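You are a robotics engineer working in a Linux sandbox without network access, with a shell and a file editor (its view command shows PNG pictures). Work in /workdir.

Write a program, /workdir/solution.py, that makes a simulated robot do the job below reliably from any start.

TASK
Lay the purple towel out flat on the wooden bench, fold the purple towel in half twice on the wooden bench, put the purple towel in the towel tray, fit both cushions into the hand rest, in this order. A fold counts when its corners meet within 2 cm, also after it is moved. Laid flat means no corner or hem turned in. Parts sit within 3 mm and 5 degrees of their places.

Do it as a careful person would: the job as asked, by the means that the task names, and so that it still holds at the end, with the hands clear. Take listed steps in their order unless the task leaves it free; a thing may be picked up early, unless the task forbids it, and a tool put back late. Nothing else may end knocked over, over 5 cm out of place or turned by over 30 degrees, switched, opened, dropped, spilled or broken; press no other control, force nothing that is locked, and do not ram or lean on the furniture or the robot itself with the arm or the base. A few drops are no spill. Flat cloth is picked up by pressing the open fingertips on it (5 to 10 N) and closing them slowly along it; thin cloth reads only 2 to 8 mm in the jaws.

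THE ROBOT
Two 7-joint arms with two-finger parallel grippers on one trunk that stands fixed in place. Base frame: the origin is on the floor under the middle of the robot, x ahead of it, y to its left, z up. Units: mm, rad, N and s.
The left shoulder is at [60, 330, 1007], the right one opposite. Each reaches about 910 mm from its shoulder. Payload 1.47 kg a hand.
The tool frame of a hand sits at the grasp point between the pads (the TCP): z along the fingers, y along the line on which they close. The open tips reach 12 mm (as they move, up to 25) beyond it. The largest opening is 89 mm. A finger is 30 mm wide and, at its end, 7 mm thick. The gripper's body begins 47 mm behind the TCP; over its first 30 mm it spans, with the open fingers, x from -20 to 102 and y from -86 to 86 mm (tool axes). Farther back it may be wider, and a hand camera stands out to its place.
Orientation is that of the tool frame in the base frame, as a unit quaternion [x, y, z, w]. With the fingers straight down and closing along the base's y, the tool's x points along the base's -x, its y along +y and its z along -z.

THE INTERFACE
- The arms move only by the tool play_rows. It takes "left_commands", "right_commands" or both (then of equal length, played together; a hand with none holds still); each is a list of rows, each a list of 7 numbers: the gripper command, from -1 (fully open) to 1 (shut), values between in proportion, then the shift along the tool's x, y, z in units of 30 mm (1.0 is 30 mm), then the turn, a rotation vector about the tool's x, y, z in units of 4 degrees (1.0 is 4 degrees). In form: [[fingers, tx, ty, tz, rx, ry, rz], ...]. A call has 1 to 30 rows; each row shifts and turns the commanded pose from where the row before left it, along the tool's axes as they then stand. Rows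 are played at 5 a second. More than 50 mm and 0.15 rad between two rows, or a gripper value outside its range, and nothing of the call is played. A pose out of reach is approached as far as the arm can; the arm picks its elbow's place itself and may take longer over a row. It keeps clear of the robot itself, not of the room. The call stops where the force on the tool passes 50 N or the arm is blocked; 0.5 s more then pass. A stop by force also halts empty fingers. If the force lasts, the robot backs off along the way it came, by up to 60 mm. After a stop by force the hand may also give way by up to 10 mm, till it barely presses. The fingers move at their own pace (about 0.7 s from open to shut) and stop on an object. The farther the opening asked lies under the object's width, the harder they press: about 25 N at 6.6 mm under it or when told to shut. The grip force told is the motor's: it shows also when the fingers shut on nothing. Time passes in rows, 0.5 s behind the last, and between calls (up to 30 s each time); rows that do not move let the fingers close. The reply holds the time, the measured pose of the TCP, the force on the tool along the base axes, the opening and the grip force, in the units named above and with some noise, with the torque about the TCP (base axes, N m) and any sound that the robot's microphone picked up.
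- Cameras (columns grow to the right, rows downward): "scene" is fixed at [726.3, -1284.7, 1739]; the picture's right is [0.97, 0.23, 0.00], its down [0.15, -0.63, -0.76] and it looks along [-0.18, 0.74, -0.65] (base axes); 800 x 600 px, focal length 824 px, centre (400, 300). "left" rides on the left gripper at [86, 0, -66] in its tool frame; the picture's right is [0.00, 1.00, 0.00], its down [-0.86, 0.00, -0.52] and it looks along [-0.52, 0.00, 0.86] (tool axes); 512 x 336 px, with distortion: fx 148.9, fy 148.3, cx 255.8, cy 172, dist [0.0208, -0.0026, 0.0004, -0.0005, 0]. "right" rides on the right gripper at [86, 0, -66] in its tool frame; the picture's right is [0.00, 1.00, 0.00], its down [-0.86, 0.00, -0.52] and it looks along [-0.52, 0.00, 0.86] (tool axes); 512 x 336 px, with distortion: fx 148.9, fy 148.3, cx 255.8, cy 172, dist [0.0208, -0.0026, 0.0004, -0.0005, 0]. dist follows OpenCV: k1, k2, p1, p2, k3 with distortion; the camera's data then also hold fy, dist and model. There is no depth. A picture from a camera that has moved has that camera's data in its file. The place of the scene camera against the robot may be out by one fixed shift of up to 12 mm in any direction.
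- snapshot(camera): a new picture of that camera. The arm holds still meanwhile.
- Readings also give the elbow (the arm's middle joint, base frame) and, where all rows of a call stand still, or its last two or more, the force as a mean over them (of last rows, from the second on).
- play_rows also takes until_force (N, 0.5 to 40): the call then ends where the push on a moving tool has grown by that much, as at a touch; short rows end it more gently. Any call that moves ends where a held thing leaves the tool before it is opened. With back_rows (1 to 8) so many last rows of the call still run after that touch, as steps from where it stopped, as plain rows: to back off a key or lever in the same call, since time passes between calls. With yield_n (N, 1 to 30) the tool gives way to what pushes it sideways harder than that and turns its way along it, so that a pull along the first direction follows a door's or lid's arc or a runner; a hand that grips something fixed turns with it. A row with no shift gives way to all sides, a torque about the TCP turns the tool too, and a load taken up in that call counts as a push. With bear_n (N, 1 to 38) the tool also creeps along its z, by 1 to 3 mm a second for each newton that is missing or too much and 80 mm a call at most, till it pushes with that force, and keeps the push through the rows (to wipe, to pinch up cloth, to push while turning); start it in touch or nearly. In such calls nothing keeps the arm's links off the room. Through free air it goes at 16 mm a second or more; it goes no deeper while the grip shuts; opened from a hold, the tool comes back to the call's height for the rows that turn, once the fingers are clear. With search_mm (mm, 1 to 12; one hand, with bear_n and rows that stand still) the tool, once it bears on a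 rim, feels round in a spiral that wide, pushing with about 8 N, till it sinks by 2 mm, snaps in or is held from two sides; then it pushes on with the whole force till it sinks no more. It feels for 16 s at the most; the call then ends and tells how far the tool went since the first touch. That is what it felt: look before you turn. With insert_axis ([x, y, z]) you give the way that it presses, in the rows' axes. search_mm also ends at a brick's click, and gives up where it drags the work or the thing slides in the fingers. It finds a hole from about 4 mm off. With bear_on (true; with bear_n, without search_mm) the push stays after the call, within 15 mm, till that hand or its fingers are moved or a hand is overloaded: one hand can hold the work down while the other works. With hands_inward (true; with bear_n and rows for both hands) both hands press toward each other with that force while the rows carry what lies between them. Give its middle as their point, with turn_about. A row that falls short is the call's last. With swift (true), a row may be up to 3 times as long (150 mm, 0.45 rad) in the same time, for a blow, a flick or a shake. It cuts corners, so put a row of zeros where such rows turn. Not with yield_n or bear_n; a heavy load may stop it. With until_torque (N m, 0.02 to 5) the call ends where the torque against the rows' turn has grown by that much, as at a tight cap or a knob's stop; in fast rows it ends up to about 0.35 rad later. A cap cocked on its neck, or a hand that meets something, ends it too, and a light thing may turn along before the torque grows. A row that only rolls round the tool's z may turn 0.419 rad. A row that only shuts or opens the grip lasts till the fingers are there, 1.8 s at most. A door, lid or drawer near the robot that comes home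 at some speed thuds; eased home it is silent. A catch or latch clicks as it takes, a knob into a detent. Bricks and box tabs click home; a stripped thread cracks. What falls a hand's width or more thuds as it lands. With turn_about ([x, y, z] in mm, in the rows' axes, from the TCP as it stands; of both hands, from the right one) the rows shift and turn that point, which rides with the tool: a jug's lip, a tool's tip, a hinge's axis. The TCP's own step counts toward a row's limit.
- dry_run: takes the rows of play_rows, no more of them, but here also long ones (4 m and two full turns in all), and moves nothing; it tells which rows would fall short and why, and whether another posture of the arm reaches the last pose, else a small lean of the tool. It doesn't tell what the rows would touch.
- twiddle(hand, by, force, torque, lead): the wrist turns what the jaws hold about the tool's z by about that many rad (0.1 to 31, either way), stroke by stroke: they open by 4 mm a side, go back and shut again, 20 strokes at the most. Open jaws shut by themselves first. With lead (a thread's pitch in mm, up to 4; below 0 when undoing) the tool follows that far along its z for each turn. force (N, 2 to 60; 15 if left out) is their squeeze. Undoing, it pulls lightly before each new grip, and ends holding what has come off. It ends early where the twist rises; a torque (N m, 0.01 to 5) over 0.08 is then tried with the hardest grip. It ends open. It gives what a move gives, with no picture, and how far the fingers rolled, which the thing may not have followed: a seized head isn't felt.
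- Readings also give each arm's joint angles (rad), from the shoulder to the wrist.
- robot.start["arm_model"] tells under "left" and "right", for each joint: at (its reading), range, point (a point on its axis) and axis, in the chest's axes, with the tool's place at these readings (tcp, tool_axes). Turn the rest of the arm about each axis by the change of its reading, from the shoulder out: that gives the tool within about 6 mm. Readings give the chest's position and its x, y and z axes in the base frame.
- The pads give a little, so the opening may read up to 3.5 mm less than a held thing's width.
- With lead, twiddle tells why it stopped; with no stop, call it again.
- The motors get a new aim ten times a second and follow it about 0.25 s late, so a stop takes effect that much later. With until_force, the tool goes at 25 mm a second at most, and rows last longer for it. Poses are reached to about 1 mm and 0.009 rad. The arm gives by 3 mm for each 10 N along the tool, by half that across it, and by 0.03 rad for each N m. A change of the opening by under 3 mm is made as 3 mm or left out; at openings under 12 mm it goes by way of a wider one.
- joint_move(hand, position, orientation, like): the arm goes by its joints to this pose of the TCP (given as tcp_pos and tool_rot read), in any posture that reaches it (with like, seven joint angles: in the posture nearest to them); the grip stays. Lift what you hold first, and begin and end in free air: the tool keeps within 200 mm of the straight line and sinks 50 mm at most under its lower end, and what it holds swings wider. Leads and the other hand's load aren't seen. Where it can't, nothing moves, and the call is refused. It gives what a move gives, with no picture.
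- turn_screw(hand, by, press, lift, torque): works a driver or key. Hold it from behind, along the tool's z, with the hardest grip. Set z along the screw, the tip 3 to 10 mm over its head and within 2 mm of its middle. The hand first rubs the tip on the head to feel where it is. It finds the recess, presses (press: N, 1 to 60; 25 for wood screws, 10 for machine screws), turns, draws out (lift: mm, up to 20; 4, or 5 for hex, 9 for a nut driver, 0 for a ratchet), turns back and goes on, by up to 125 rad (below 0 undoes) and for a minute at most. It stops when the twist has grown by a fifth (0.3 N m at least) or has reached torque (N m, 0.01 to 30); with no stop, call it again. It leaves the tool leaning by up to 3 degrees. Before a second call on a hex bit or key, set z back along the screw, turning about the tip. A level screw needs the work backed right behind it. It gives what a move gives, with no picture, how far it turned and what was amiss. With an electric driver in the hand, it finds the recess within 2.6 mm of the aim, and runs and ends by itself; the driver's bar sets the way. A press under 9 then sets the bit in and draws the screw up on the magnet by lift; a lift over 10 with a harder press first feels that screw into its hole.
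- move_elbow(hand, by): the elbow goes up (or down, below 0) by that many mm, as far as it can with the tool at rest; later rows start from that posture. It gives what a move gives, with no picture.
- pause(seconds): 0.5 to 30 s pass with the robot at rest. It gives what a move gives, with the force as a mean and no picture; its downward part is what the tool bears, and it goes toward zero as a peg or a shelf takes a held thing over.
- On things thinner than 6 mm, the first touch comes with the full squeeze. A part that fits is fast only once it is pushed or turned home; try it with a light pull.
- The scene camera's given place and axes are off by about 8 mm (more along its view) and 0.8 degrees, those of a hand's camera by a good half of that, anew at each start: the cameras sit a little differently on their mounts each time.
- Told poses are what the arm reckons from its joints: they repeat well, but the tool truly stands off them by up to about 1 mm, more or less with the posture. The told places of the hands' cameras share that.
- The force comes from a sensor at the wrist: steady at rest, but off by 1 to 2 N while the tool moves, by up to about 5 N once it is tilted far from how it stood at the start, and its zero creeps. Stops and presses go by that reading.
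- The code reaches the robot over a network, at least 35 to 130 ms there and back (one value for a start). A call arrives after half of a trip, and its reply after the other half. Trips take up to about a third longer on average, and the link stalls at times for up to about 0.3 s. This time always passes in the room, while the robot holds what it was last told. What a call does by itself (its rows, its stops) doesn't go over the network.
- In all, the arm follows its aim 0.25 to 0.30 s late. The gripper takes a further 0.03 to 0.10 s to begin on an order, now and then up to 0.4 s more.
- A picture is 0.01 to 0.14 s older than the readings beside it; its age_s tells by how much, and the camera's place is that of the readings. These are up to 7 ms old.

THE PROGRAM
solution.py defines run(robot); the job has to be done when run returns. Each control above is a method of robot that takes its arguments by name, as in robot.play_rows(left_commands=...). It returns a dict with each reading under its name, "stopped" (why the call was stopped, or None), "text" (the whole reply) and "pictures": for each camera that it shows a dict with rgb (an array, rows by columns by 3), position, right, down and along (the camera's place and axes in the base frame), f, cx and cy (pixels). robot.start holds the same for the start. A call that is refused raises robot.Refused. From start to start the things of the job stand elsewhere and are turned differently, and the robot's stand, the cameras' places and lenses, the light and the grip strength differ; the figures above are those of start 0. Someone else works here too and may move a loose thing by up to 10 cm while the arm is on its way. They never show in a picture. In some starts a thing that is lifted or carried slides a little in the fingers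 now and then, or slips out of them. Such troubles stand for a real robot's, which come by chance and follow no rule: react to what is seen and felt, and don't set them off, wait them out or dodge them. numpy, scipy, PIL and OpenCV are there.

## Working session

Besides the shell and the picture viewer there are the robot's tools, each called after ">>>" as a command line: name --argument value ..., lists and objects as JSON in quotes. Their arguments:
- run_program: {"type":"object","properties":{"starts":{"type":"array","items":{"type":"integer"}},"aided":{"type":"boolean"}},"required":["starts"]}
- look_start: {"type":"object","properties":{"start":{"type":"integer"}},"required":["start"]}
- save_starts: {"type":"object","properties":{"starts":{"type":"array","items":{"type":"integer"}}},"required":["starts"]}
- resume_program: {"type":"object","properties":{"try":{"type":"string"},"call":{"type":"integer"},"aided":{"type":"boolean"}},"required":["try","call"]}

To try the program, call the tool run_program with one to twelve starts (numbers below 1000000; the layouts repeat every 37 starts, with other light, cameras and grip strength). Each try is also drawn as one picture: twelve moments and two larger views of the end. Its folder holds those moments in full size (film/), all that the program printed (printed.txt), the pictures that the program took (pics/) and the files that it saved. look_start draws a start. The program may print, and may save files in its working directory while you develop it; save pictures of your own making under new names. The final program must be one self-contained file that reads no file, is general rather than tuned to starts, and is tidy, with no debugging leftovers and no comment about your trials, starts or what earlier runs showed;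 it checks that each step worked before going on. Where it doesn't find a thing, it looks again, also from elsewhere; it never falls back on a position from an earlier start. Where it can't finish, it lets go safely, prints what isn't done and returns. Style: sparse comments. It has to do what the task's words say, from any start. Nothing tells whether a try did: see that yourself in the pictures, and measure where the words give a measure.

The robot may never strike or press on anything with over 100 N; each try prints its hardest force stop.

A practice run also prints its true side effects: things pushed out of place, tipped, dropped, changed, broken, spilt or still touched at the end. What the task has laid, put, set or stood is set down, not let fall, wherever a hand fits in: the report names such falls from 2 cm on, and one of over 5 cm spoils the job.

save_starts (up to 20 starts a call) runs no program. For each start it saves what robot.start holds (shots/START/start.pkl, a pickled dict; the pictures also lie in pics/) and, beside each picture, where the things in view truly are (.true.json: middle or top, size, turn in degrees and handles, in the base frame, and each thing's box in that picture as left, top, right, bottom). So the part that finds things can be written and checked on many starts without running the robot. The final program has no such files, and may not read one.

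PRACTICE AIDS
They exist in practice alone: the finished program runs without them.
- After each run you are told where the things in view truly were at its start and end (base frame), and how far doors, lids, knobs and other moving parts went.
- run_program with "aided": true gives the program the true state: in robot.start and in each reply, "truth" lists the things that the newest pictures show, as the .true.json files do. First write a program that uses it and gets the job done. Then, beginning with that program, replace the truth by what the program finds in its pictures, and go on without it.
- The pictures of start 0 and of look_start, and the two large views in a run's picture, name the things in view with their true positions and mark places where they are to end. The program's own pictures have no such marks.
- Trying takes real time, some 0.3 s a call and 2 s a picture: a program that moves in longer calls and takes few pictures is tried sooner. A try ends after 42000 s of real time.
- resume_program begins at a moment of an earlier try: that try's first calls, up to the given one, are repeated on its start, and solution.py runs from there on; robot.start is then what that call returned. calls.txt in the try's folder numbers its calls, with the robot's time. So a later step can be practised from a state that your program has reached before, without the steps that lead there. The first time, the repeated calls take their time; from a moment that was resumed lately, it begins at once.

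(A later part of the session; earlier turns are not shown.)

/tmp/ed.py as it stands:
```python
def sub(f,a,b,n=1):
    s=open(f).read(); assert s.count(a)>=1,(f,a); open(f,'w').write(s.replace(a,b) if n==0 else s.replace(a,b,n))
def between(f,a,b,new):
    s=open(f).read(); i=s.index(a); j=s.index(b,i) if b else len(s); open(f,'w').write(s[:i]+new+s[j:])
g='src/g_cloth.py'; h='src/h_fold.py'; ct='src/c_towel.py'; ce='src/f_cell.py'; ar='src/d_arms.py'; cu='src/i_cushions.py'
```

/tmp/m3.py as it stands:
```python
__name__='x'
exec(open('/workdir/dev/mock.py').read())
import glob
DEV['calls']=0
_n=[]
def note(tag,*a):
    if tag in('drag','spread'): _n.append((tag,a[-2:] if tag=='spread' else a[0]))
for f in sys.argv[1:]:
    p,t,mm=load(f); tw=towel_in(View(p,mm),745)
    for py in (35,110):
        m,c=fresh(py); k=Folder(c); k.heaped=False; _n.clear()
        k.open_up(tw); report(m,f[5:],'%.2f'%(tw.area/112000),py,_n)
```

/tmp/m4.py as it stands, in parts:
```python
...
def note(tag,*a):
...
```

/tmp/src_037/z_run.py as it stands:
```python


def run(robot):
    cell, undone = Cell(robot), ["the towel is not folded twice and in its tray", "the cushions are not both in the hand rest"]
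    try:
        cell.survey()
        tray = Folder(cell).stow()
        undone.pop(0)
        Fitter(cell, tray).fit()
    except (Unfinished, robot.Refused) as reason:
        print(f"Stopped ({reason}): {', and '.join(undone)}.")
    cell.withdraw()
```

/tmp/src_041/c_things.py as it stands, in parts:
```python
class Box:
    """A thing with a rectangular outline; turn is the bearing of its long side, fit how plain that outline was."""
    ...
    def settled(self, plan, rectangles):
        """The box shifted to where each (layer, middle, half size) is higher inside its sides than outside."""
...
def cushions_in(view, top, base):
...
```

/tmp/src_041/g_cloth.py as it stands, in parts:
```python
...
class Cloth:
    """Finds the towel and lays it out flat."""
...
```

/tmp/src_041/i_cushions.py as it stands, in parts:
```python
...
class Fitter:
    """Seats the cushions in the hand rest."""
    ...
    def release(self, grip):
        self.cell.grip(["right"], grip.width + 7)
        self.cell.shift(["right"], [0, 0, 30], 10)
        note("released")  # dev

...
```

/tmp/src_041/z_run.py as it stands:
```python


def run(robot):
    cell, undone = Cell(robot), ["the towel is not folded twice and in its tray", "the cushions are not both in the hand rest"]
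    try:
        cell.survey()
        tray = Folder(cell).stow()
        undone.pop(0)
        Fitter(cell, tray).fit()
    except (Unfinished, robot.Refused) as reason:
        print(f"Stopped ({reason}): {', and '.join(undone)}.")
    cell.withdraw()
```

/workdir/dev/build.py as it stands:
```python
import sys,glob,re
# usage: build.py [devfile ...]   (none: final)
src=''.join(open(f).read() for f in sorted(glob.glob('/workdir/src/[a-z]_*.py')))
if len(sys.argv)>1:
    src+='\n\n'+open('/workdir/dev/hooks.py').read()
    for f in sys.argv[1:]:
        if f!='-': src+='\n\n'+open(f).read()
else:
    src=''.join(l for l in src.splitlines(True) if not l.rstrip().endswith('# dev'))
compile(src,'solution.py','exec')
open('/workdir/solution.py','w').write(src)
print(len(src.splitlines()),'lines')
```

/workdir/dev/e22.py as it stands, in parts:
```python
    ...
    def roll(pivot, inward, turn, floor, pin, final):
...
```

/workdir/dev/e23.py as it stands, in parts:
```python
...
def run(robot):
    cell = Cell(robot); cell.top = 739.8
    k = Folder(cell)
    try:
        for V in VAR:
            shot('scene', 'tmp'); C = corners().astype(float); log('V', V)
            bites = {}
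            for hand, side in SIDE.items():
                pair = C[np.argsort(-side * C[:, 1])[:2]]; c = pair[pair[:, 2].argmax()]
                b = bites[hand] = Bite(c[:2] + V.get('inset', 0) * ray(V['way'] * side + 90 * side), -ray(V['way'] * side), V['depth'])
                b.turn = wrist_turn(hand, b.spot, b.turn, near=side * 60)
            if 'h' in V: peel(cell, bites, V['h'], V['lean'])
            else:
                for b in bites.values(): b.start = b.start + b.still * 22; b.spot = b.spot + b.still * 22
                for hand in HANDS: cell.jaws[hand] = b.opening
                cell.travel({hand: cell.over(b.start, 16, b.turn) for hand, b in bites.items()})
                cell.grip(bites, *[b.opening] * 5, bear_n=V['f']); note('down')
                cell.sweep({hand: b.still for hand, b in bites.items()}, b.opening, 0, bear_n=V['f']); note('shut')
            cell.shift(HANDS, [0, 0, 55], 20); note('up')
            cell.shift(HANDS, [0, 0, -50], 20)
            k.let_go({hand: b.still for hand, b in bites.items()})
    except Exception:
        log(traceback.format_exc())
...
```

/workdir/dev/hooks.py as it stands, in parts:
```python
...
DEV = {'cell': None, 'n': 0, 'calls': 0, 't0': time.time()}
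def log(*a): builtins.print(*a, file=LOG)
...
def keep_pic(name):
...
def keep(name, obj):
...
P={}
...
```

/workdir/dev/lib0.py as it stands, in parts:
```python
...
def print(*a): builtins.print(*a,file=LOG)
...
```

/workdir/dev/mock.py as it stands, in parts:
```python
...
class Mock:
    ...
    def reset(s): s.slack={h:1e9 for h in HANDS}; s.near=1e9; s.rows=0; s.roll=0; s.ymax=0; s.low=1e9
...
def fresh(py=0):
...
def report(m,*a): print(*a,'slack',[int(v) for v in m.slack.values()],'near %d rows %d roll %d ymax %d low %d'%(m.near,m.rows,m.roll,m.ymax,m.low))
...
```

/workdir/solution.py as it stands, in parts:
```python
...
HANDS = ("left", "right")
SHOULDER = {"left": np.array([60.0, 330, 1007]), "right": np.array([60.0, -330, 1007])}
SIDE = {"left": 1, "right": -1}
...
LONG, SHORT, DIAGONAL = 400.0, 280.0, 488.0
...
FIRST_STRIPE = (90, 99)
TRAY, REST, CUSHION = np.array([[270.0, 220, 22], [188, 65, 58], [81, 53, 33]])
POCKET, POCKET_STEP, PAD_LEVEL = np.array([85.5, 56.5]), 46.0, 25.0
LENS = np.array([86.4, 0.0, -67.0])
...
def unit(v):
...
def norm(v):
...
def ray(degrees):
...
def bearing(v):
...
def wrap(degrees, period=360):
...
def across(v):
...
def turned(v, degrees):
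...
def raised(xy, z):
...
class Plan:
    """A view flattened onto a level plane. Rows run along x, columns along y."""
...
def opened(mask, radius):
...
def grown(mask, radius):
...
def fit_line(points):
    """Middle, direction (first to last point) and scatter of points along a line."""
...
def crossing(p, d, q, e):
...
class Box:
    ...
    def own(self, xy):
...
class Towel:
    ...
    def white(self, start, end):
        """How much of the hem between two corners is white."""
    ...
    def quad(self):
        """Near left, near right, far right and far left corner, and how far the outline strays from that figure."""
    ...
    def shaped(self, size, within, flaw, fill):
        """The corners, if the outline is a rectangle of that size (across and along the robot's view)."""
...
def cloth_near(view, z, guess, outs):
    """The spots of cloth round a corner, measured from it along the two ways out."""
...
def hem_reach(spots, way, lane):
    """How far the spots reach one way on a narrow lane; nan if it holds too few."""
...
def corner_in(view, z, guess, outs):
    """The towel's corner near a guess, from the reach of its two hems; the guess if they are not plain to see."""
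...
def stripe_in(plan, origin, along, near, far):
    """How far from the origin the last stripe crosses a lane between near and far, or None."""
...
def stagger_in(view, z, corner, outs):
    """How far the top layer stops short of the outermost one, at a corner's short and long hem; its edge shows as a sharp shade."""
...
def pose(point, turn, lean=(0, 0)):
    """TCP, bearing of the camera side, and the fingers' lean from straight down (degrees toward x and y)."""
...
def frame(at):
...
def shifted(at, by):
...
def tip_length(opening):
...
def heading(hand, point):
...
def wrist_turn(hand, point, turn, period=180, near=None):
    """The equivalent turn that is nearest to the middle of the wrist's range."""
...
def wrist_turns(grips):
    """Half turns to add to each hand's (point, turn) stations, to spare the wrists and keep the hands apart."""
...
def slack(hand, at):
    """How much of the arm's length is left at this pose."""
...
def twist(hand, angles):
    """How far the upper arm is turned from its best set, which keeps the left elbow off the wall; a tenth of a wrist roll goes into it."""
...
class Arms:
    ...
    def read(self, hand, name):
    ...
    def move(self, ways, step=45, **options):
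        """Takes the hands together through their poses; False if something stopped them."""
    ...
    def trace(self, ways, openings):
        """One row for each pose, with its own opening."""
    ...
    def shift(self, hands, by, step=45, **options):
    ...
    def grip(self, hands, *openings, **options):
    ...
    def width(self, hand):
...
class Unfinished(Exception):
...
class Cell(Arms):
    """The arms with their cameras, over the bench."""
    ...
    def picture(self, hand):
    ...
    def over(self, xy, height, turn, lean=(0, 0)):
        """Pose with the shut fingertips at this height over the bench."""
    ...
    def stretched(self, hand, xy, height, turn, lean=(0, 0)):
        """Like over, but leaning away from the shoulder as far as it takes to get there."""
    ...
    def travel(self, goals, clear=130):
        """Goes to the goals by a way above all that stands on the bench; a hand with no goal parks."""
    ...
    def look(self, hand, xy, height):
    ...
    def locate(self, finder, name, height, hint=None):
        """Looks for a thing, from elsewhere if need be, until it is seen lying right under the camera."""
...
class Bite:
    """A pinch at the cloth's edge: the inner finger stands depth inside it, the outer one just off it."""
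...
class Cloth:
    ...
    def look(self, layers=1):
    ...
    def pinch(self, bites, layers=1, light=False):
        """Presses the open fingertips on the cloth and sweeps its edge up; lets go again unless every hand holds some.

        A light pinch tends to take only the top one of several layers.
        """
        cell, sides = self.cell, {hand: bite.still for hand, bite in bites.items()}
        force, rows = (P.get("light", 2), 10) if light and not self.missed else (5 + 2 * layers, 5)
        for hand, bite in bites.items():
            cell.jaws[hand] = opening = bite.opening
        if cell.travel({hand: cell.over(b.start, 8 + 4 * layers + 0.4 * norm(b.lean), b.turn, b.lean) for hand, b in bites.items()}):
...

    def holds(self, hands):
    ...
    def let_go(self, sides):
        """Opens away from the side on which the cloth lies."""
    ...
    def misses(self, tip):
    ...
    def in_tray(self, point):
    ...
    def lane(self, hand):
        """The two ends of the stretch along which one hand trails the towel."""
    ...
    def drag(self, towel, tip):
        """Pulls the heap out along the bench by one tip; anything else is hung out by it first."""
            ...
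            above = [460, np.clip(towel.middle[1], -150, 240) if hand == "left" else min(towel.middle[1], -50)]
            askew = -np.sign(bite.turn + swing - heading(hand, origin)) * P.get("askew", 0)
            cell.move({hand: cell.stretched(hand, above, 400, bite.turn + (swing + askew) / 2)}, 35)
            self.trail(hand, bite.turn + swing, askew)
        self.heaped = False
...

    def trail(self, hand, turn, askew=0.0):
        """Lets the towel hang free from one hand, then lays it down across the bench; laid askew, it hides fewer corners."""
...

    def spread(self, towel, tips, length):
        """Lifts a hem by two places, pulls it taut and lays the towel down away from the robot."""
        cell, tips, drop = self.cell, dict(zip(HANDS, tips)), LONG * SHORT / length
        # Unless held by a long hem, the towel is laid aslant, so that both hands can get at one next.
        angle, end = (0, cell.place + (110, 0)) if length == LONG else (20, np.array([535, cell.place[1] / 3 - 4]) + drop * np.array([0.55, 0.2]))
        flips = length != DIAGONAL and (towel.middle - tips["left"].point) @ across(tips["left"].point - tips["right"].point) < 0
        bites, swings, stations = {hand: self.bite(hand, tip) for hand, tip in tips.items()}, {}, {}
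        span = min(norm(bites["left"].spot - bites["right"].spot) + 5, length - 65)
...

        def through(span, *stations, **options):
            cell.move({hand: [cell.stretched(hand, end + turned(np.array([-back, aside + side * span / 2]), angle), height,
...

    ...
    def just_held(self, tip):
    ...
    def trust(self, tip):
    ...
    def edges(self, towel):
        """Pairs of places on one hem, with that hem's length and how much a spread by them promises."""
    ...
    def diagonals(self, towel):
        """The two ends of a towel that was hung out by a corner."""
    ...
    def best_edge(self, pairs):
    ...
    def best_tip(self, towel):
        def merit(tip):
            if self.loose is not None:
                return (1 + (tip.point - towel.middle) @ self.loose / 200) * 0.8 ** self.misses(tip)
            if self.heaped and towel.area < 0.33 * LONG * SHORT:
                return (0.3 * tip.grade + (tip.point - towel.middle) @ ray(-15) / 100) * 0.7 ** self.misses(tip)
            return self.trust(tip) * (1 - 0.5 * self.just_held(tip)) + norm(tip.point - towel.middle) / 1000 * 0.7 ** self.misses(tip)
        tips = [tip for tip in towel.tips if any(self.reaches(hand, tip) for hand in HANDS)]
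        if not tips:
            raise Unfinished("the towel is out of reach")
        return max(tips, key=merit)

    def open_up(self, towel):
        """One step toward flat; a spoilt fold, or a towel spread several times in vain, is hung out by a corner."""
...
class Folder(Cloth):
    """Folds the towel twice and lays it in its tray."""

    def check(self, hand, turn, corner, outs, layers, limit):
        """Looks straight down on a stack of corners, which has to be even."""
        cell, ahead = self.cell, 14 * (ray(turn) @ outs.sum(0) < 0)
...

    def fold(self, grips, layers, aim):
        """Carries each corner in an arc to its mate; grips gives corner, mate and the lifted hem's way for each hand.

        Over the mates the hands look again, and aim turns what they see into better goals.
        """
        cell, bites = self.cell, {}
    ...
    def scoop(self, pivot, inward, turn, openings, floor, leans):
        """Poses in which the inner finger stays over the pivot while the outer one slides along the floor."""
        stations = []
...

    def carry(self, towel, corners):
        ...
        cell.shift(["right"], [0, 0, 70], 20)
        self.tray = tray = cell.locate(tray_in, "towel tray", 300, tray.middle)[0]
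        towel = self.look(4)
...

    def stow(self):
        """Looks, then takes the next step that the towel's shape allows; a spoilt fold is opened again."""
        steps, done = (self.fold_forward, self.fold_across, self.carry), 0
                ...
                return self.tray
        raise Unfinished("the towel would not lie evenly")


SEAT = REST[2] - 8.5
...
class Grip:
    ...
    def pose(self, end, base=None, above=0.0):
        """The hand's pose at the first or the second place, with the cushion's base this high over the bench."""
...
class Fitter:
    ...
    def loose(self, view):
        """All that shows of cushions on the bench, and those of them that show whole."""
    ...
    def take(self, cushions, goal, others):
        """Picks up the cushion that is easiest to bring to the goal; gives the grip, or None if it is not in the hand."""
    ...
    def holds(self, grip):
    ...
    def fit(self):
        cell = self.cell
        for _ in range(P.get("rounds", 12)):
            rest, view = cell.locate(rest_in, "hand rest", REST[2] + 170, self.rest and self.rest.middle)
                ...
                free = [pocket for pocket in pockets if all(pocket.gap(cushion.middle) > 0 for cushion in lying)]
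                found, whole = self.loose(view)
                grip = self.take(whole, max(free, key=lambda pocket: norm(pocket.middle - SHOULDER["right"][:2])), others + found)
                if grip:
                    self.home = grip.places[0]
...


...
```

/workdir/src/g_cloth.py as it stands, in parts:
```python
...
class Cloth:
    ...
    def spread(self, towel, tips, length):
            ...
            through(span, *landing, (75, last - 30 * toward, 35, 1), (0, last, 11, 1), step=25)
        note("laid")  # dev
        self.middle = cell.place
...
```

```bash
cd /workdir && cat > src/h_fold.py <<'EOF'


# For no, one and two folds: the outline's size, its leeway, how far it may stray from straight, and the least fill.
SHAPES = [((LONG - 4, SHORT - 1), (15, 11), 8.5, 0.965),
          ((LONG + 2, 136), (18, 17), 12, 0.9),
          ((203, 143), (16, 16), 13, 0.85)]


class Spoilt(Exception):
    pass


class Folder(Cloth):
    """Folds the towel twice and lays it in its tray."""

    def check(self, hand, turn, corner, outs, layers, limit):
        """Looks straight down on a stack of corners, which has to be even."""
        cell, ahead = self.cell, 28 * (ray(turn) @ outs.sum(0) < 0)
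        cell.move({hand: pose(raised(corner + (ahead - LENS[0]) * ray(turn), cell.top + 85), turn)})
        stagger = stagger_in(cell.picture(hand), cell.top + 5 * layers, corner, outs)
        keep("k%03d_%d%s" % (DEV["calls"], layers, hand[0]), (DEV["pic"], DEV["truth"], cell.mount[hand], corner, outs))  # dev
        note("check", hand, layers, stagger)  # dev
        if norm(stagger / limit) > 1:
            raise Spoilt

    def scoop(self, pivot, inward, turn, openings, floor, leans):
        """Poses in which the inner finger stays over the pivot while the outer one slides along the floor."""
        stations = []
        for opening, lean in np.broadcast(openings, np.radians(leans)):
            tips = raised(pivot - inward * opening / 2 * np.cos(lean), floor + (7 + opening / 2) * np.sin(lean))
            at = pose(tips, turn, inward * np.degrees(lean))
            stations.append(shifted(at, -frame(at)[:, 2] * tip_length(opening)))
        return np.array(stations)

    def fold(self, grips, layers, aim):
        """Carries each corner in an arc to its mate; grips gives corner, mate and the lifted hem's way for each hand.

        Over the mates the hands look again, and aim turns what they see into better mates and goals.
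        """
        cell, bites, outs, goals = self.cell, {}, {}, {}
        depth, inset, clear, short = ((36, 18, 10, 0), (46, 30, 3, 3))[layers - 1]
        for hand, (corner, mate, hem) in grips.items():
            bite = bites[hand] = Bite(corner + hem * inset, unit(mate - corner), depth, 2 * (layers - 1))
            bite.turn = wrist_turn(hand, bite.spot, bite.turn, near=bearing(-hem) if len(grips) == 2 else None)
            outs[hand] = np.array([bite.still, -hem])
            goals[hand] = mate - (44, inset + short) @ outs[hand]
        if not self.pinch(bites, layers):
            return False

        def room(hand, lean):
            way = bites[hand].still
            return slack(hand, cell.over(goals[hand] + 44 * way, 25, 0, -way * lean))

        def station(hand, angle):
            bite, span = bites[hand], goals[hand] - bites[hand].spot
            height = 0.4 * norm(span) * np.sin(angle) + 3 * layers + (3.5 * layers + 3 + clear) * angle / np.pi
            spot = bite.spot + span * (1 - np.cos(angle)) / 2
            return cell.over(spot, height, bite.turn, bite.still * lean * min(np.cos(angle), 0))

        lean = next((lean for lean in range(22, 0, -2) if all(room(hand, lean) > 2 for hand in grips)), 0)
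        note("lean", lean)  # dev
        mates = {hand: mate for hand, (_, mate, _) in grips.items()}
        for angles in (np.linspace(22.5, 180, 8), [160, 180], [160, 180]):
            cell.move({hand: [station(hand, angle) for angle in np.radians(angles)] for hand in grips}, 30)
            note("down")  # dev
            if not self.holds(grips):
                break
            before, (mates, goals) = goals, aim({hand: cell.picture(hand) for hand in grips}, mates, outs, goals)
            if layers == 2: keep("d%03d_2l" % DEV["calls"], (DEV["pic"], DEV["truth"], cell.mount["left"], grips["left"][1], outs["left"], before["left"]))  # dev
            note("mate", mates, [goals[hand] - before[hand] for hand in grips])  # dev
            if all(norm(goals[hand] - before[hand]) < 7 for hand in grips):
                break
        cell.move({hand: station(hand, np.pi) for hand in grips}, 5)
        note("drawn")  # dev
        openings, floor = np.arange(8 + 5 * layers, depth + 10 + 10 * layers, 7.0), cell.top + 6 * layers + clear
        cell.trace({hand: self.scoop(goals[hand] - 2 * layers * b.still, -b.still, b.turn, openings, floor, lean)
                    for hand, b in bites.items()}, openings)
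        note("opened")  # dev
        cell.move({hand: pose(cell.at(hand)[:3] + raised(8 * b.still, 75), b.turn) for hand, b in bites.items()}, 20)
        note("released")  # dev
        for hand, bite in bites.items():
            hems, limit = (outs[hand][::-1], (19, 14)) if layers == 1 else (outs[hand], (20, 18))
            self.check(hand, bite.turn, mates[hand], hems, 2 * layers, limit)
        return True

    def fold_forward(self, towel, corners):
        near_left, near_right, far_right, far_left = corners

        def aim(views, mates, outs, goals):
            mates = {hand: corner_in(views[hand], self.cell.top + 5, mates[hand], outs[hand]) for hand in HANDS}
            middle, way = sum(mates.values()) / 2, bearing(mates["left"] - mates["right"]) - 90
            # The next fold pushes the upper layer out at its end, so that layer is laid a little to the right.
            spots = {"left": np.array([40, LONG / 2 - 27]), "right": np.array([33, 7 - LONG / 2])}
            return mates, {hand: middle + turned(spots[hand], way) for hand in HANDS}

        hem = unit(far_right - far_left)
        self.middle = (corners.mean(0) + corners[:2].mean(0)) / 2
        return self.fold({"left": (far_left, near_left, hem), "right": (far_right, near_right, -hem)}, 1, aim)

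    def fold_across(self, towel, corners):
        near_left, near_right, far_right, far_left = corners
        stripe = FIRST_STRIPE[towel.white(near_left, far_left) > towel.white(near_right, far_right)]

        def aim(views, mates, outs, goals):
            view, goal, (ahead, aside) = views["left"], goals["left"], outs["left"]
            reach = hem_reach(cloth_near(view, self.cell.top + 11, near_right, outs["left"]), 0, -30)
            mate = near_right + ahead * (reach if abs(reach) < 34 else -13)
            # How much cloth the pinch has taken up varies; the first stripe behind it tells.
            plan = Plan(view, goal - 100, goal + 100, self.cell.top + 23, 0.5)
            gap = stripe_in(plan, goal + 8 * aside, -ahead, stripe - 54, stripe - 8)
            note("stripe", stripe, gap, reach)  # dev
            taken = stripe + 5 - gap if gap else 33
            return {"left": mate}, {"left": goal + ahead * ((mate - goal) @ ahead - taken)}

        self.middle = (corners.mean(0) + corners[1:3].mean(0)) / 2
        return self.fold({"left": (near_left, near_right, unit(far_left - near_left))}, 2, aim)

    def carry(self, towel, corners):
        """Takes the folded towel by its far side and tows it over the tray's rim; hanging free, its layers shift."""
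        cell, tray, middle, depth = self.cell, self.tray, corners.mean(0), 66
        end = corners[2:].mean(0)
        inward, back = unit(middle - end), ray(wrap(tray.turn, 180) + 90)
        pivot, swing = end + inward * depth + unit(corners[2] - corners[3]) * 30, wrap(bearing(back) - bearing(inward))
        turn = bearing(inward) + 90
        turn += wrist_turns({"right": [(pivot, turn), (tray.middle, turn + swing)]})["right"]
        openings = np.arange(depth + 16, 19, -6.0)
        firm, light = np.degrees(np.arcsin(np.minimum([[13], [16]] / (openings + 7), 0.57)))
        stations = self.scoop(pivot, inward, turn, openings, cell.top - 1, firm)
        cell.jaws["right"], self.middle = openings[0], middle
        if cell.travel({"right": shifted(stations[0], [0, 0, 45])}) and cell.move({"right": stations[0]}, 9):
            note("down")  # dev
            cell.trace({"right": np.repeat(stations, 2, 0)}, np.repeat(openings, 2))
            cell.grip(["right"], 0)
        note("shut")  # dev
        if not 10.5 < cell.width("right") < 35:
            self.let_go({"right": inward})
            return False

        def towed(place, height, part=1.0):
            # The layers stay put as long as the bend at the fingertips stays the same.
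            lean = 25 - np.degrees(np.arcsin((height - 8) / (150 - depth)))
            return cell.over(place, height, turn + swing * part, lean * turned(inward, swing * part))

        goal, swing = tray.middle + turned(pivot - middle, swing) - 8 * back, swing - 10
        cell.move({"right": [towed(pivot - 20 * inward + 25 * (turned(back, swing * part) - back), 25, part)
                             for part in (0, 0.33, 0.67, 1)]}, 15)
        note("turned")  # dev
        cell.move({"right": towed(goal + 193 * back, 55)}, 20)
        note("gate")  # dev
        cell.move({"right": towed(goal + 45 * back, 55)}, 15)
        note("over")  # dev
        stations = self.scoop(goal, turned(inward, swing), turn + swing, openings, cell.top + 6, light)[:1:-1]
        cell.move({"right": stations[0]}, 10)
        note("in")  # dev
        cell.trace({"right": stations}, openings[:1:-1])
        note("opened")  # dev
        cell.shift(["right"], [0, 0, 70], 20)
        note("released")  # dev
        self.middle = tray.middle
        self.tray = tray = cell.locate(tray_in, "towel tray", 300, tray.middle)[0]
        keep_pic("tray")  # dev
        towel = self.look(4)
        note("inside", np.abs(tray.own(towel.line)).max(0) - TRAY[:2] / 2, tray.own(towel.middle))  # dev
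        if (np.abs(tray.own(towel.line)) > TRAY[:2] / 2 - 4).any():
            raise Spoilt
        self.check("right", 125, towel.quad()[0][0] + 15 * across(back), np.array([across(back), back]), 4, 19)
        return True

    def stow(self):
        """Looks, then takes the next step that the towel's shape allows; a spoilt fold is opened again."""
        steps, done = (self.fold_forward, self.fold_across, self.carry), 0
        for _ in range(110):
            if done == 2:
                self.tray = self.cell.locate(tray_in, "towel tray", 330, self.tray and self.tray.middle)[0]
            towel = self.look(2 ** done)
            corners = towel.shaped(*SHAPES[done])
            try:
                if corners is not None:
                    done += steps[done](towel, corners)
                elif done:
                    raise Spoilt
                else:
                    self.open_up(towel)
            except Spoilt:
                note("spoilt", done)  # dev
                done, self.loose = 0, ray(135 if self.in_tray(self.middle) else -135)
            if done == len(steps):
                return self.tray
        raise Unfinished("the towel would not lie evenly")
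EOF
cat > /tmp/e2.py <<'EOF'
exec(open('/tmp/ed.py').read())
sub(g,'(P.get("light", 2), 10)','(2, 10)')
sub(g,'''            askew = -np.sign(bite.turn + swing - heading(hand, origin)) * P.get("askew", 0)
''','')
sub(g,'bite.turn + (swing + askew) / 2','bite.turn + swing / 2')
sub(g,'self.trail(hand, bite.turn + swing, askew)','self.trail(hand, bite.turn + swing)')
between(g,'    def trail(','    def spread(','''    def trail(self, hand, turn):
        """Lets the towel hang free from one hand, then lays it down across the bench."""
        cell, (origin, goal) = self.cell, self.lane(hand)
        way = [(1, 490), (1, 455), (0.35, 175), (0.1, 70), (0, 10)]
        if self.holds([hand]):
            cell.move({hand: [cell.stretched(hand, goal + back * (origin - goal), z, turn) for back, z in way]}, 35)

''')
sub(cu,'P.get("rounds", 12)','12')
EOF
python3 /tmp/e2.py; python3 dev/build.py; grep -n 'P\.\|DEV\|note' solution.py; awk 'length>120 {print NR": "$0}' solution.py
```

```text
1390 lines
268:                 inner, outer = (plan.at(layer, trials[:, None, :2] + turned(middle + square * half + outs * off, trials[:, 2:]))
321:     return box.settled(plan, [(ndimage.gaussian_filter(plan.pink * 2.0, 2), (ahead - behind) / 2, (ahead + behind) / 2)])
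353:         """The long hem crosses the stripes, and how far off the first one lies tells a corner from the end of a fold."""
367:             self.grade *= max(np.exp(-((first - FIRST_STRIPE[0]) / 8) ** 2), 0.45 if self.runs[self.long] < min(first, 95) else 0.15)
388:         clear = run - 35 if bend < 50 else max(run - 35 - 45 / np.tan(np.radians(max(180 - 2 * bend, 5))), 2 * run - 425)
422:         return float(self.plan.at(self.pale, np.linspace(start, end, 40) + np.arange(3, 20)[:, None, None] * inward).mean())
431:         corners = np.array([crossing(*fit_line(sides[k - 1][-90:-8])[:2], *fit_line(sides[k][8:90])[:2]) for k in range(4)])
432:         bows = [np.abs((side - a) @ across(unit(b - a))).max() for side, a, b in zip(sides, corners, np.roll(corners, -1, 0))]
444:     """Where the plan shows the towel, and where its stripes; in the tray, which is as pale, only those between purple count."""
498:     """How far the top layer stops short of the outermost one, at a corner's short and long hem; its edge shows as a sharp shade."""
502:         lane = corner + steps[:, None, None] * outs[k] + (top[1 - k] - (5, 16)[k] - np.arange(10))[:, None] * outs[1 - k]
571:     """How far the upper arm is turned from its best set, which keeps the left elbow off the wall; a tenth of a wrist roll goes into it."""
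615:             return np.r_[point + (0, 0, SHOULDER[hand][2]) - at[:3], 300 * (axes - frame(at)).ravel(), 50 * twist(hand, angles)]
798:         things = opened(plan.grey | plan.pink | plan.gold, 2) & ~grown(opened(plan.purple, 1), 10) & (plan.xy[..., 1] < 0)
863:         if cell.travel({hand: cell.over(b.start, 8 + 4 * layers + 0.4 * norm(b.lean), b.turn, b.lean) for hand, b in bites.items()}):
944:         angle, end = (0, cell.place + (110, 0)) if length == LONG else (20, np.array([535, cell.place[1] / 3 - 4]) + drop * np.array([0.55, 0.2]))
945:         flips = length != DIAGONAL and (towel.middle - tips["left"].point) @ across(tips["left"].point - tips["right"].point) < 0
961:             cell.move({hand: [cell.stretched(hand, end + turned(np.array([-back, aside + side * span / 2]), angle), height,
962:                                              bites[hand].turn + swings[hand] * part, -ray(angle) * max(height - 35, 0) / 11)
968:         last = np.clip(end[1] + toward * (LONG - 50 - span) / 2, -span / 2 - 10, span / 2 + 10) - end[1] if toward else 0
971:         held = held and through(span + 40 if toward else length - 35, (drop + 40, first, drop + 10, 0.8), step=5, until_force=3)
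974:         landing = [(drop + 80, first, drop - 20, 0.9), (drop - 40, first, drop - 75, 0.9)] if length == LONG and len(self.spreads) > 2 else [(drop + 30, first, drop - 30, 0.9)]
1011:                 yield a, b, LONG, self.trust(a) * 0.7 ** self.misses(b) * (gap > 215) * (0.04 + gap / 1700) * 0.7 ** max(len(self.spreads) - 1, 0)
1036:             return self.trust(tip) * (1 - 0.5 * self.just_held(tip)) + norm(tip.point - towel.middle) / 1000 * 0.7 ** self.misses(tip)
1045:         edge = self.loose is None and len(self.spreads) < 6 and (self.best_edge(self.edges(towel)) or self.best_edge(self.diagonals(towel)))
1225:     """A way to move a level cushion between two places: held across or lengthwise, the fingers leaning along their pads."""
1244:         hull = [(x * wide, half + out, tip - back) for wide, out, back in ((15, 7, 0), (9, 14, 18), (9, 24, 48)) for x in (-1, 1)]
1277:             found = [box for box in cushions_in(view, cell.top, 0) if self.rest.gap(eye + (box.middle - eye) * shrink) > 5]
1286:         """Picks up the cushion that is easiest to bring to the goal; gives the grip, or None if it is not in the hand."""
1313:         """Carries the cushion over one of its places and down till it touches; gives how high it then is over that place."""
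1360:             pockets = [Box(rest.middle + side * POCKET_STEP * ray(rest.turn), rest.turn, POCKET, SEAT + PAD_LEVEL) for side in (-1, 1)]
1374:                 grip = self.take(whole, max(free, key=lambda pocket: norm(pocket.middle - SHOULDER["right"][:2])), others + found)
1382:     cell, undone = Cell(robot), ["the towel is not folded twice and in its tray", "the cushions are not both in the hand rest"]
```

```bash
cd /workdir && cat > /tmp/e3.py <<'EOF'
exec(open('/tmp/ed.py').read())
th='src/c_things.py'
sub(h,'np.array([40, LONG / 2 - 27]), "right": np.array([33, 7 - LONG / 2])','np.array([41, LONG / 2 - 29]), "right": np.array([29, 5 - LONG / 2])')
sub(th,'''                inner, outer = (plan.at(layer, trials[:, None, :2] + turned(middle + square * half + outs * off, trials[:, 2:]))
                                for off in (-1.2, 1.2))
''','''                rims = (middle + square * half + outs * off for off in (-1.2, 1.2))
                inner, outer = (plan.at(layer, trials[:, None, :2] + turned(rim, trials[:, 2:])) for rim in rims)
''')
sub(th,'''    return box.settled(plan, [(ndimage.gaussian_filter(plan.pink * 2.0, 2), (ahead - behind) / 2, (ahead + behind) / 2)])''',
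'''    pad = ndimage.gaussian_filter(plan.pink * 2.0, 2)
    return box.settled(plan, [(pad, (ahead - behind) / 2, (ahead + behind) / 2)])''')
sub(ct,'The long hem crosses the stripes, and how far off the first one lies tells a corner from the end of a fold.','The long hem crosses the stripes; how far off the first one lies tells a corner from the end of a fold.')
sub(ct,'''            self.grade *= max(np.exp(-((first - FIRST_STRIPE[0]) / 8) ** 2), 0.45 if self.runs[self.long] < min(first, 95) else 0.15)
''','''            hidden = self.runs[self.long] < min(first, 95)
            self.grade *= max(np.exp(-((first - FIRST_STRIPE[0]) / 8) ** 2), 0.45 if hidden else 0.15)
''')
sub(ct,'''        clear = run - 35 if bend < 50 else max(run - 35 - 45 / np.tan(np.radians(max(180 - 2 * bend, 5))), 2 * run - 425)
''','''        clear = run - 35
        if bend >= 50:
            clear = max(clear - 45 / np.tan(np.radians(max(180 - 2 * bend, 5))), 2 * run - 425)
''')
sub(ct,'''        return float(self.plan.at(self.pale, np.linspace(start, end, 40) + np.arange(3, 20)[:, None, None] * inward).mean())
''','''        strip = np.linspace(start, end, 40) + np.arange(3, 20)[:, None, None] * inward
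        return float(self.plan.at(self.pale, strip).mean())
''')
sub(ct,'''        corners = np.array([crossing(*fit_line(sides[k - 1][-90:-8])[:2], *fit_line(sides[k][8:90])[:2]) for k in range(4)])
        bows = [np.abs((side - a) @ across(unit(b - a))).max() for side, a, b in zip(sides, corners, np.roll(corners, -1, 0))]
''','''        corners = np.array([crossing(*fit_line(sides[k - 1][-90:-8])[:2], *fit_line(sides[k][8:90])[:2])
                            for k in range(4)])
        bows = [np.abs((side - a) @ across(unit(b - a))).max()
                for side, a, b in zip(sides, corners, np.roll(corners, -1, 0))]
''')
sub(ct,'Where the plan shows the towel, and where its stripes; in the tray, which is as pale, only those between purple count.','Where the plan shows the towel, and its stripes; in the pale tray, only those between purple count.')
sub(ct,"How far the top layer stops short of the outermost one, at a corner's short and long hem; its edge shows as a sharp shade.","How far the top layer stops short at a corner's short and long hem; its edge shows as a sharp shade.")
sub(ct,'''        lane = corner + steps[:, None, None] * outs[k] + (top[1 - k] - (5, 16)[k] - np.arange(10))[:, None] * outs[1 - k]
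''','''        aside = top[1 - k] - (5, 16)[k] - np.arange(10)
        lane = corner + steps[:, None, None] * outs[k] + aside[:, None] * outs[1 - k]
''')
sub(ar,"How far the upper arm is turned from its best set, which keeps the left elbow off the wall; a tenth of a wrist roll goes into it.","How far the upper arm is turned from its best set, which keeps the left elbow off the wall.")
sub(ar,'''            return np.r_[point + (0, 0, SHOULDER[hand][2]) - at[:3], 300 * (axes - frame(at)).ravel(), 50 * twist(hand, angles)]
''','''            off = point + (0, 0, SHOULDER[hand][2]) - at[:3]
            return np.r_[off, 300 * (axes - frame(at)).ravel(), 50 * twist(hand, angles)]
''')
sub(ce,'''        things = opened(plan.grey | plan.pink | plan.gold, 2) & ~grown(opened(plan.purple, 1), 10) & (plan.xy[..., 1] < 0)
''','''        towel = grown(opened(plan.purple, 1), 10)
        things = opened(plan.grey | plan.pink | plan.gold, 2) & ~towel & (plan.xy[..., 1] < 0)
''')
sub(g,'''        if cell.travel({hand: cell.over(b.start, 8 + 4 * layers + 0.4 * norm(b.lean), b.turn, b.lean) for hand, b in bites.items()}):
''','''        if cell.travel({hand: cell.over(b.start, 8 + 4 * layers + 0.4 * norm(b.lean), b.turn, b.lean)
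                        for hand, b in bites.items()}):
''')
sub(g,'''        # Unless held by a long hem, the towel is laid aslant, so that both hands can get at one next.
        angle, end = (0, cell.place + (110, 0)) if length == LONG else (20, np.array([535, cell.place[1] / 3 - 4]) + drop * np.array([0.55, 0.2]))
        flips = length != DIAGONAL and (towel.middle - tips["left"].point) @ across(tips["left"].point - tips["right"].point) < 0
''','''        angle, end = 0, cell.place + (110, 0)
        if length != LONG:
            # The towel is laid aslant, so that both hands can get at a long hem next.
            angle, end = 20, np.array([535 + 0.55 * drop, cell.place[1] / 3 - 4 + 0.2 * drop])
        left, right = (tip.point for tip in tips.values())
        flips = length != DIAGONAL and (towel.middle - left) @ across(left - right) < 0
''')
between(g,'        def through(','        note("laid")','''        def station(hand, span, back, aside, height, part):
            spot = end + turned(np.array([-back, aside + SIDE[hand] * span / 2]), angle)
            lean = -ray(angle) * max(height - 35, 0) / 11
            return cell.stretched(hand, spot, height, bites[hand].turn + swings[hand] * part, lean)

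        def through(span, *stops, **options):
            cell.move({hand: [station(hand, span, *stop) for stop in stops] for hand in HANDS}, **options)
            return self.holds(HANDS)

        # A hem held by one corner only is drawn toward that corner, so that its loose end trails out.
        toward, last = np.sign(tips["left"].slant - tips["right"].slant), 0
        if toward:
            last = np.clip(end[1] + toward * (LONG - 50 - span) / 2, -span / 2 - 10, span / 2 + 10) - end[1]
        first = last - 90 * toward
        hanging = (drop + 40, first, drop + 10, 0.8)
        held = through(span, hanging, step=40)
        note("lifted")  # dev
        held = held and through(span + 40 if toward else length - 35, hanging, step=5, until_force=3)
        note("taut")  # dev
        span = norm(cell.at("left")[:2] - cell.at("right")[:2]) - 6
        landing = [(drop + 30, first, drop - 30, 0.9)]
        if length == LONG and len(self.spreads) > 2:
            # The lower hem is brushed over the bench, so that it can't tuck under again.
            landing = [(drop + 80, first, drop - 20, 0.9), (drop - 40, first, drop - 75, 0.9)]
        if held:
            through(span, *landing, (75, last - 30 * toward, 35, 1), (0, last, 11, 1), step=25)
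''')
sub(g,'''                yield a, b, LONG, self.trust(a) * 0.7 ** self.misses(b) * (gap > 215) * (0.04 + gap / 1700) * 0.7 ** max(len(self.spreads) - 1, 0)
''','''                doubts = self.misses(b) + max(len(self.spreads) - 1, 0)
                yield a, b, LONG, self.trust(a) * 0.7 ** doubts * (gap > 215) * (0.04 + gap / 1700)
''')
between(g,'        def merit(tip):','        tips = [tip for tip in towel.tips if any','''        def merit(tip):
            offset, doubt = tip.point - towel.middle, 0.7 ** self.misses(tip)
            if self.loose is not None:
                return (1 + offset @ self.loose / 200) * 0.8 ** self.misses(tip)
            if self.heaped and towel.area < 0.33 * LONG * SHORT:
                return (0.3 * tip.grade + offset @ ray(-15) / 100) * doubt
            return self.trust(tip) * (1 - 0.5 * self.just_held(tip)) + norm(offset) / 1000 * doubt

''')
sub(g,'''        edge = self.loose is None and len(self.spreads) < 6 and (self.best_edge(self.edges(towel)) or self.best_edge(self.diagonals(towel)))
        if edge:
            self.spread(towel, *edge)
        else:
            self.drag(towel, self.best_tip(towel))
''','''        if self.loose is None and len(self.spreads) < 6:
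            edge = self.best_edge(self.edges(towel)) or self.best_edge(self.diagonals(towel))
            if edge:
                return self.spread(towel, *edge)
        self.drag(towel, self.best_tip(towel))
''')
sub(cu,'A way to move a level cushion between two places: held across or lengthwise, the fingers leaning along their pads.','A way to move a level cushion: held across or lengthwise, the fingers leaning along their pads.')
sub(cu,'''        hull = [(x * wide, half + out, tip - back) for wide, out, back in ((15, 7, 0), (9, 14, 18), (9, 24, 48)) for x in (-1, 1)]
''','''        finger = ((15, 7, 0), (9, 14, 18), (9, 24, 48))
        hull = [(x * wide, half + out, tip - back) for wide, out, back in finger for x in (-1, 1)]
''')
sub(cu,'''            found = [box for box in cushions_in(view, cell.top, 0) if self.rest.gap(eye + (box.middle - eye) * shrink) > 5]
''','''            found = cushions_in(view, cell.top, 0)
            found = [box for box in found if self.rest.gap(eye + (box.middle - eye) * shrink) > 5]
''')
sub(cu,'Picks up the cushion that is easiest to bring to the goal; gives the grip, or None if it is not in the hand.','Picks up the cushion that is easiest to bring to the goal; gives the grip, or None if it holds nothing.')
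sub(cu,'Carries the cushion over one of its places and down till it touches; gives how high it then is over that place.','Carries the cushion over one of its places and down till it touches; gives its height over that place.')
sub(cu,'''            pockets = [Box(rest.middle + side * POCKET_STEP * ray(rest.turn), rest.turn, POCKET, SEAT + PAD_LEVEL) for side in (-1, 1)]
''','''            pockets = [Box(rest.middle + step * ray(rest.turn), rest.turn, POCKET, SEAT + PAD_LEVEL)
                       for step in (-POCKET_STEP, POCKET_STEP)]
''')
sub(cu,'''                found, whole = self.loose(view)
                grip = self.take(whole, max(free, key=lambda pocket: norm(pocket.middle - SHOULDER["right"][:2])), others + found)
''','''                farthest = max(free, key=lambda pocket: norm(pocket.middle - SHOULDER["right"][:2]))
                found, whole = self.loose(view)
                grip = self.take(whole, farthest, others + found)
''')
sub('src/z_run.py','''    cell, undone = Cell(robot), ["the towel is not folded twice and in its tray", "the cushions are not both in the hand rest"]
''','''    cell = Cell(robot)
    undone = ["the towel is not folded twice and in its tray", "the cushions are not both in the hand rest"]
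''')
EOF
python3 /tmp/e3.py; python3 dev/build.py; grep -n 'P\.\|DEV\|note' solution.py; awk 'length>120 {print NR": "$0}' solution.py
python3 /tmp/m3.py runs/041_start0/v02.pkl runs/041_start0/v03.pkl runs/041_start0/v10.pkl runs/041_start0/v11.pkl runs/041_start0/v09.pkl > /tmp/new.txt; python3 /tmp/m4.py >> /tmp/new.txt; mv src /tmp/src_new; cp -r /tmp/src_041 src;  python3 /tmp/m3.py runs/041_start0/v02.pkl runs/041_start0/v03.pkl runs/041_start0/v10.pkl runs/041_start0/v11.pkl runs/041_start0/v09.pkl > /tmp/old.txt; python3 /tmp/m4.py >> /tmp/old.txt; rm -r src; mv /tmp/src_new src; diff /tmp/old.txt /tmp/new.txt && cat /tmp/new.txt
```

```text
1419 lines
041_start0/v02.pkl 0.42 35 [('spread', (400.0, False))] slack [65, 8] near 130 rows 73 roll 171 ymax 221 low 750
041_start0/v02.pkl 0.42 110 [('spread', (400.0, False))] slack [65, 8] near 130 rows 73 roll 171 ymax 221 low 750
041_start0/v03.pkl 0.89 35 [('spread', (400.0, True))] slack [66, 52] near 160 rows 78 roll 115 ymax 230 low 750
041_start0/v03.pkl 0.89 110 [('spread', (400.0, True))] slack [74, 28] near 160 rows 78 roll 115 ymax 305 low 750
041_start0/v10.pkl 0.58 35 [('spread', (488.0, False))] slack [176, 17] near 372 rows 60 roll 45 ymax 285 low 750
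041_start0/v10.pkl 0.58 110 [('spread', (488.0, False))] slack [179, 11] near 372 rows 60 roll 42 ymax 310 low 750
right [ 806.  -39.  787. -115.   22.    9.]
right [ 806.  -39.  787. -115.   22.    9.]
right [ 806.  -39.  787. -115.   22.    9.]
041_start0/v11.pkl 0.61 35 [('spread', (280.0, True))] slack [30, -1] near 190 rows 85 roll 160 ymax 261 low 750
right [ 805.  -15.  788. -115.   25.   11.]
right [ 805.  -15.  788. -115.   25.   11.]
right [ 805.  -15.  788. -115.   25.   11.]
041_start0/v11.pkl 0.61 110 [('spread', (280.0, True))] slack [35, 0] near 190 rows 85 roll 160 ymax 261 low 750
041_start0/v09.pkl 0.26 35 [('drag', 'left')] slack [44, 128] near 313 rows 69 roll 160 ymax 239 low 749
041_start0/v09.pkl 0.26 110 [('drag', 'left')] slack [50, 128] near 388 rows 67 roll 160 ymax 239 low 749
raise right 0 -0.68
raise left 0 -0.37
True
drag right [ 347. -452.] [480.  70.] 58 -63 True False
force 2
raise left 0 -0.37
raise left 0 -0.31
out [array([ 298., -572.]), array([ 479., -575.]), array([ 505., -434.]), array([ 309., -428.])] None True slack [117, 90] near 209 rows 73 roll 81 ymax 205 low 749
raise right 0 -0.68
raise left 0 -0.37
raise left 0 -0.37
raise left 0 -0.31
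carry (378, -354) slack [117, 66] near 363 rows 105 roll 60 ymax 205 low 739
raise right 0 -0.68
raise left 0 -0.37
raise left 0 -0.37
raise left 0 -0.31
carry (506, -558) slack [117, 66] near 363 rows 107 roll 60 ymax 205 low 739
raise right 0 -0.68
raise left 0 -0.37
raise left 0 -0.37
raise left 0 -0.31
carry (378, -558) slack [117, 66] near 363 rows 111 roll 60 ymax 205 low 739
raise right 0 -0.68
raise left 0 -0.37
raise left 0 -0.37
raise left 0 -0.31
carry (506, -354) slack [117, 66] near 363 rows 99 roll 60 ymax 205 low 739
```

```bash
cd /workdir && cat > /tmp/m5.py <<'EOF'
__name__='x'
exec(open('/workdir/dev/mock.py').read())
DEV['calls']=0
def note(tag,*a):
    if a and tag!='raise': print(tag,*a)
m,c=fresh(50); k=Folder(c); C=np.array([[425,250],[425,-150],[705,-150],[705,250.]])
class T:
    def white(s,a,b): return 0
for f,name in ((k.fold_forward,'f1'),(k.fold_across,'f2')):
    try: f(T(),C)
    except Spoilt: print('spoilt')
    report(m,name); m.reset(); C[2:,0]=565; m.held=9
EOF
python3 /tmp/m5.py
cat > dev/e25.py <<'EOF'
_carry = Folder.carry
def trial(self, towel, corners):
    DEV['carry'] = 1; log('V', P.get('v'), '')
    try:
        return _carry(self, towel, corners)
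    except Spoilt:
        if ONCE: raise Unfinished('once')
        raise
    finally:
        DEV['carry'] = 0
Folder.carry = trial
_look = Cloth.look
def timed(self, *a):
    if self.cell.state['time_s'] > LIMIT and not DEV.get('carry') and not (a and a[0] > 1): raise Unfinished('time')
    return _look(self, *a)
Cloth.look = timed
_fit = Fitter.fit
def fit(self):
    if CUSHIONS: P['things'] = 1; _fit(self); log('FITTED')
Fitter.fit = fit
_run = run
def run(robot):
    try:
        _run(robot)
    except Exception:
        log(traceback.format_exc())
    note('end')
LIMIT, ONCE, CUSHIONS = 200, True, True
EOF
python3 dev/build.py dev/e25.py
```

```text
force 7
lean 22
mate {'left': array([445., 256.]), 'right': array([ 425., -150.])} [array([ 15., -10.]), array([-15., -11.])]
mate {'left': array([446., 256.]), 'right': array([ 425., -150.])} [array([1., 0.]), array([0., 0.])]
check left 2 [38. 19.]
spoilt
f1 slack [55, 33] near 317 rows 59 roll 117 ymax 231 low 751
force 9
lean 20
stripe 90 None nan
mate {'left': array([ 425., -137.])} [array([0., 2.])]
check left 4 [inf inf]
spoilt
f2 slack [19, 128] near 293 rows 61 roll 117 ymax 241 low 754
1600 lines
```

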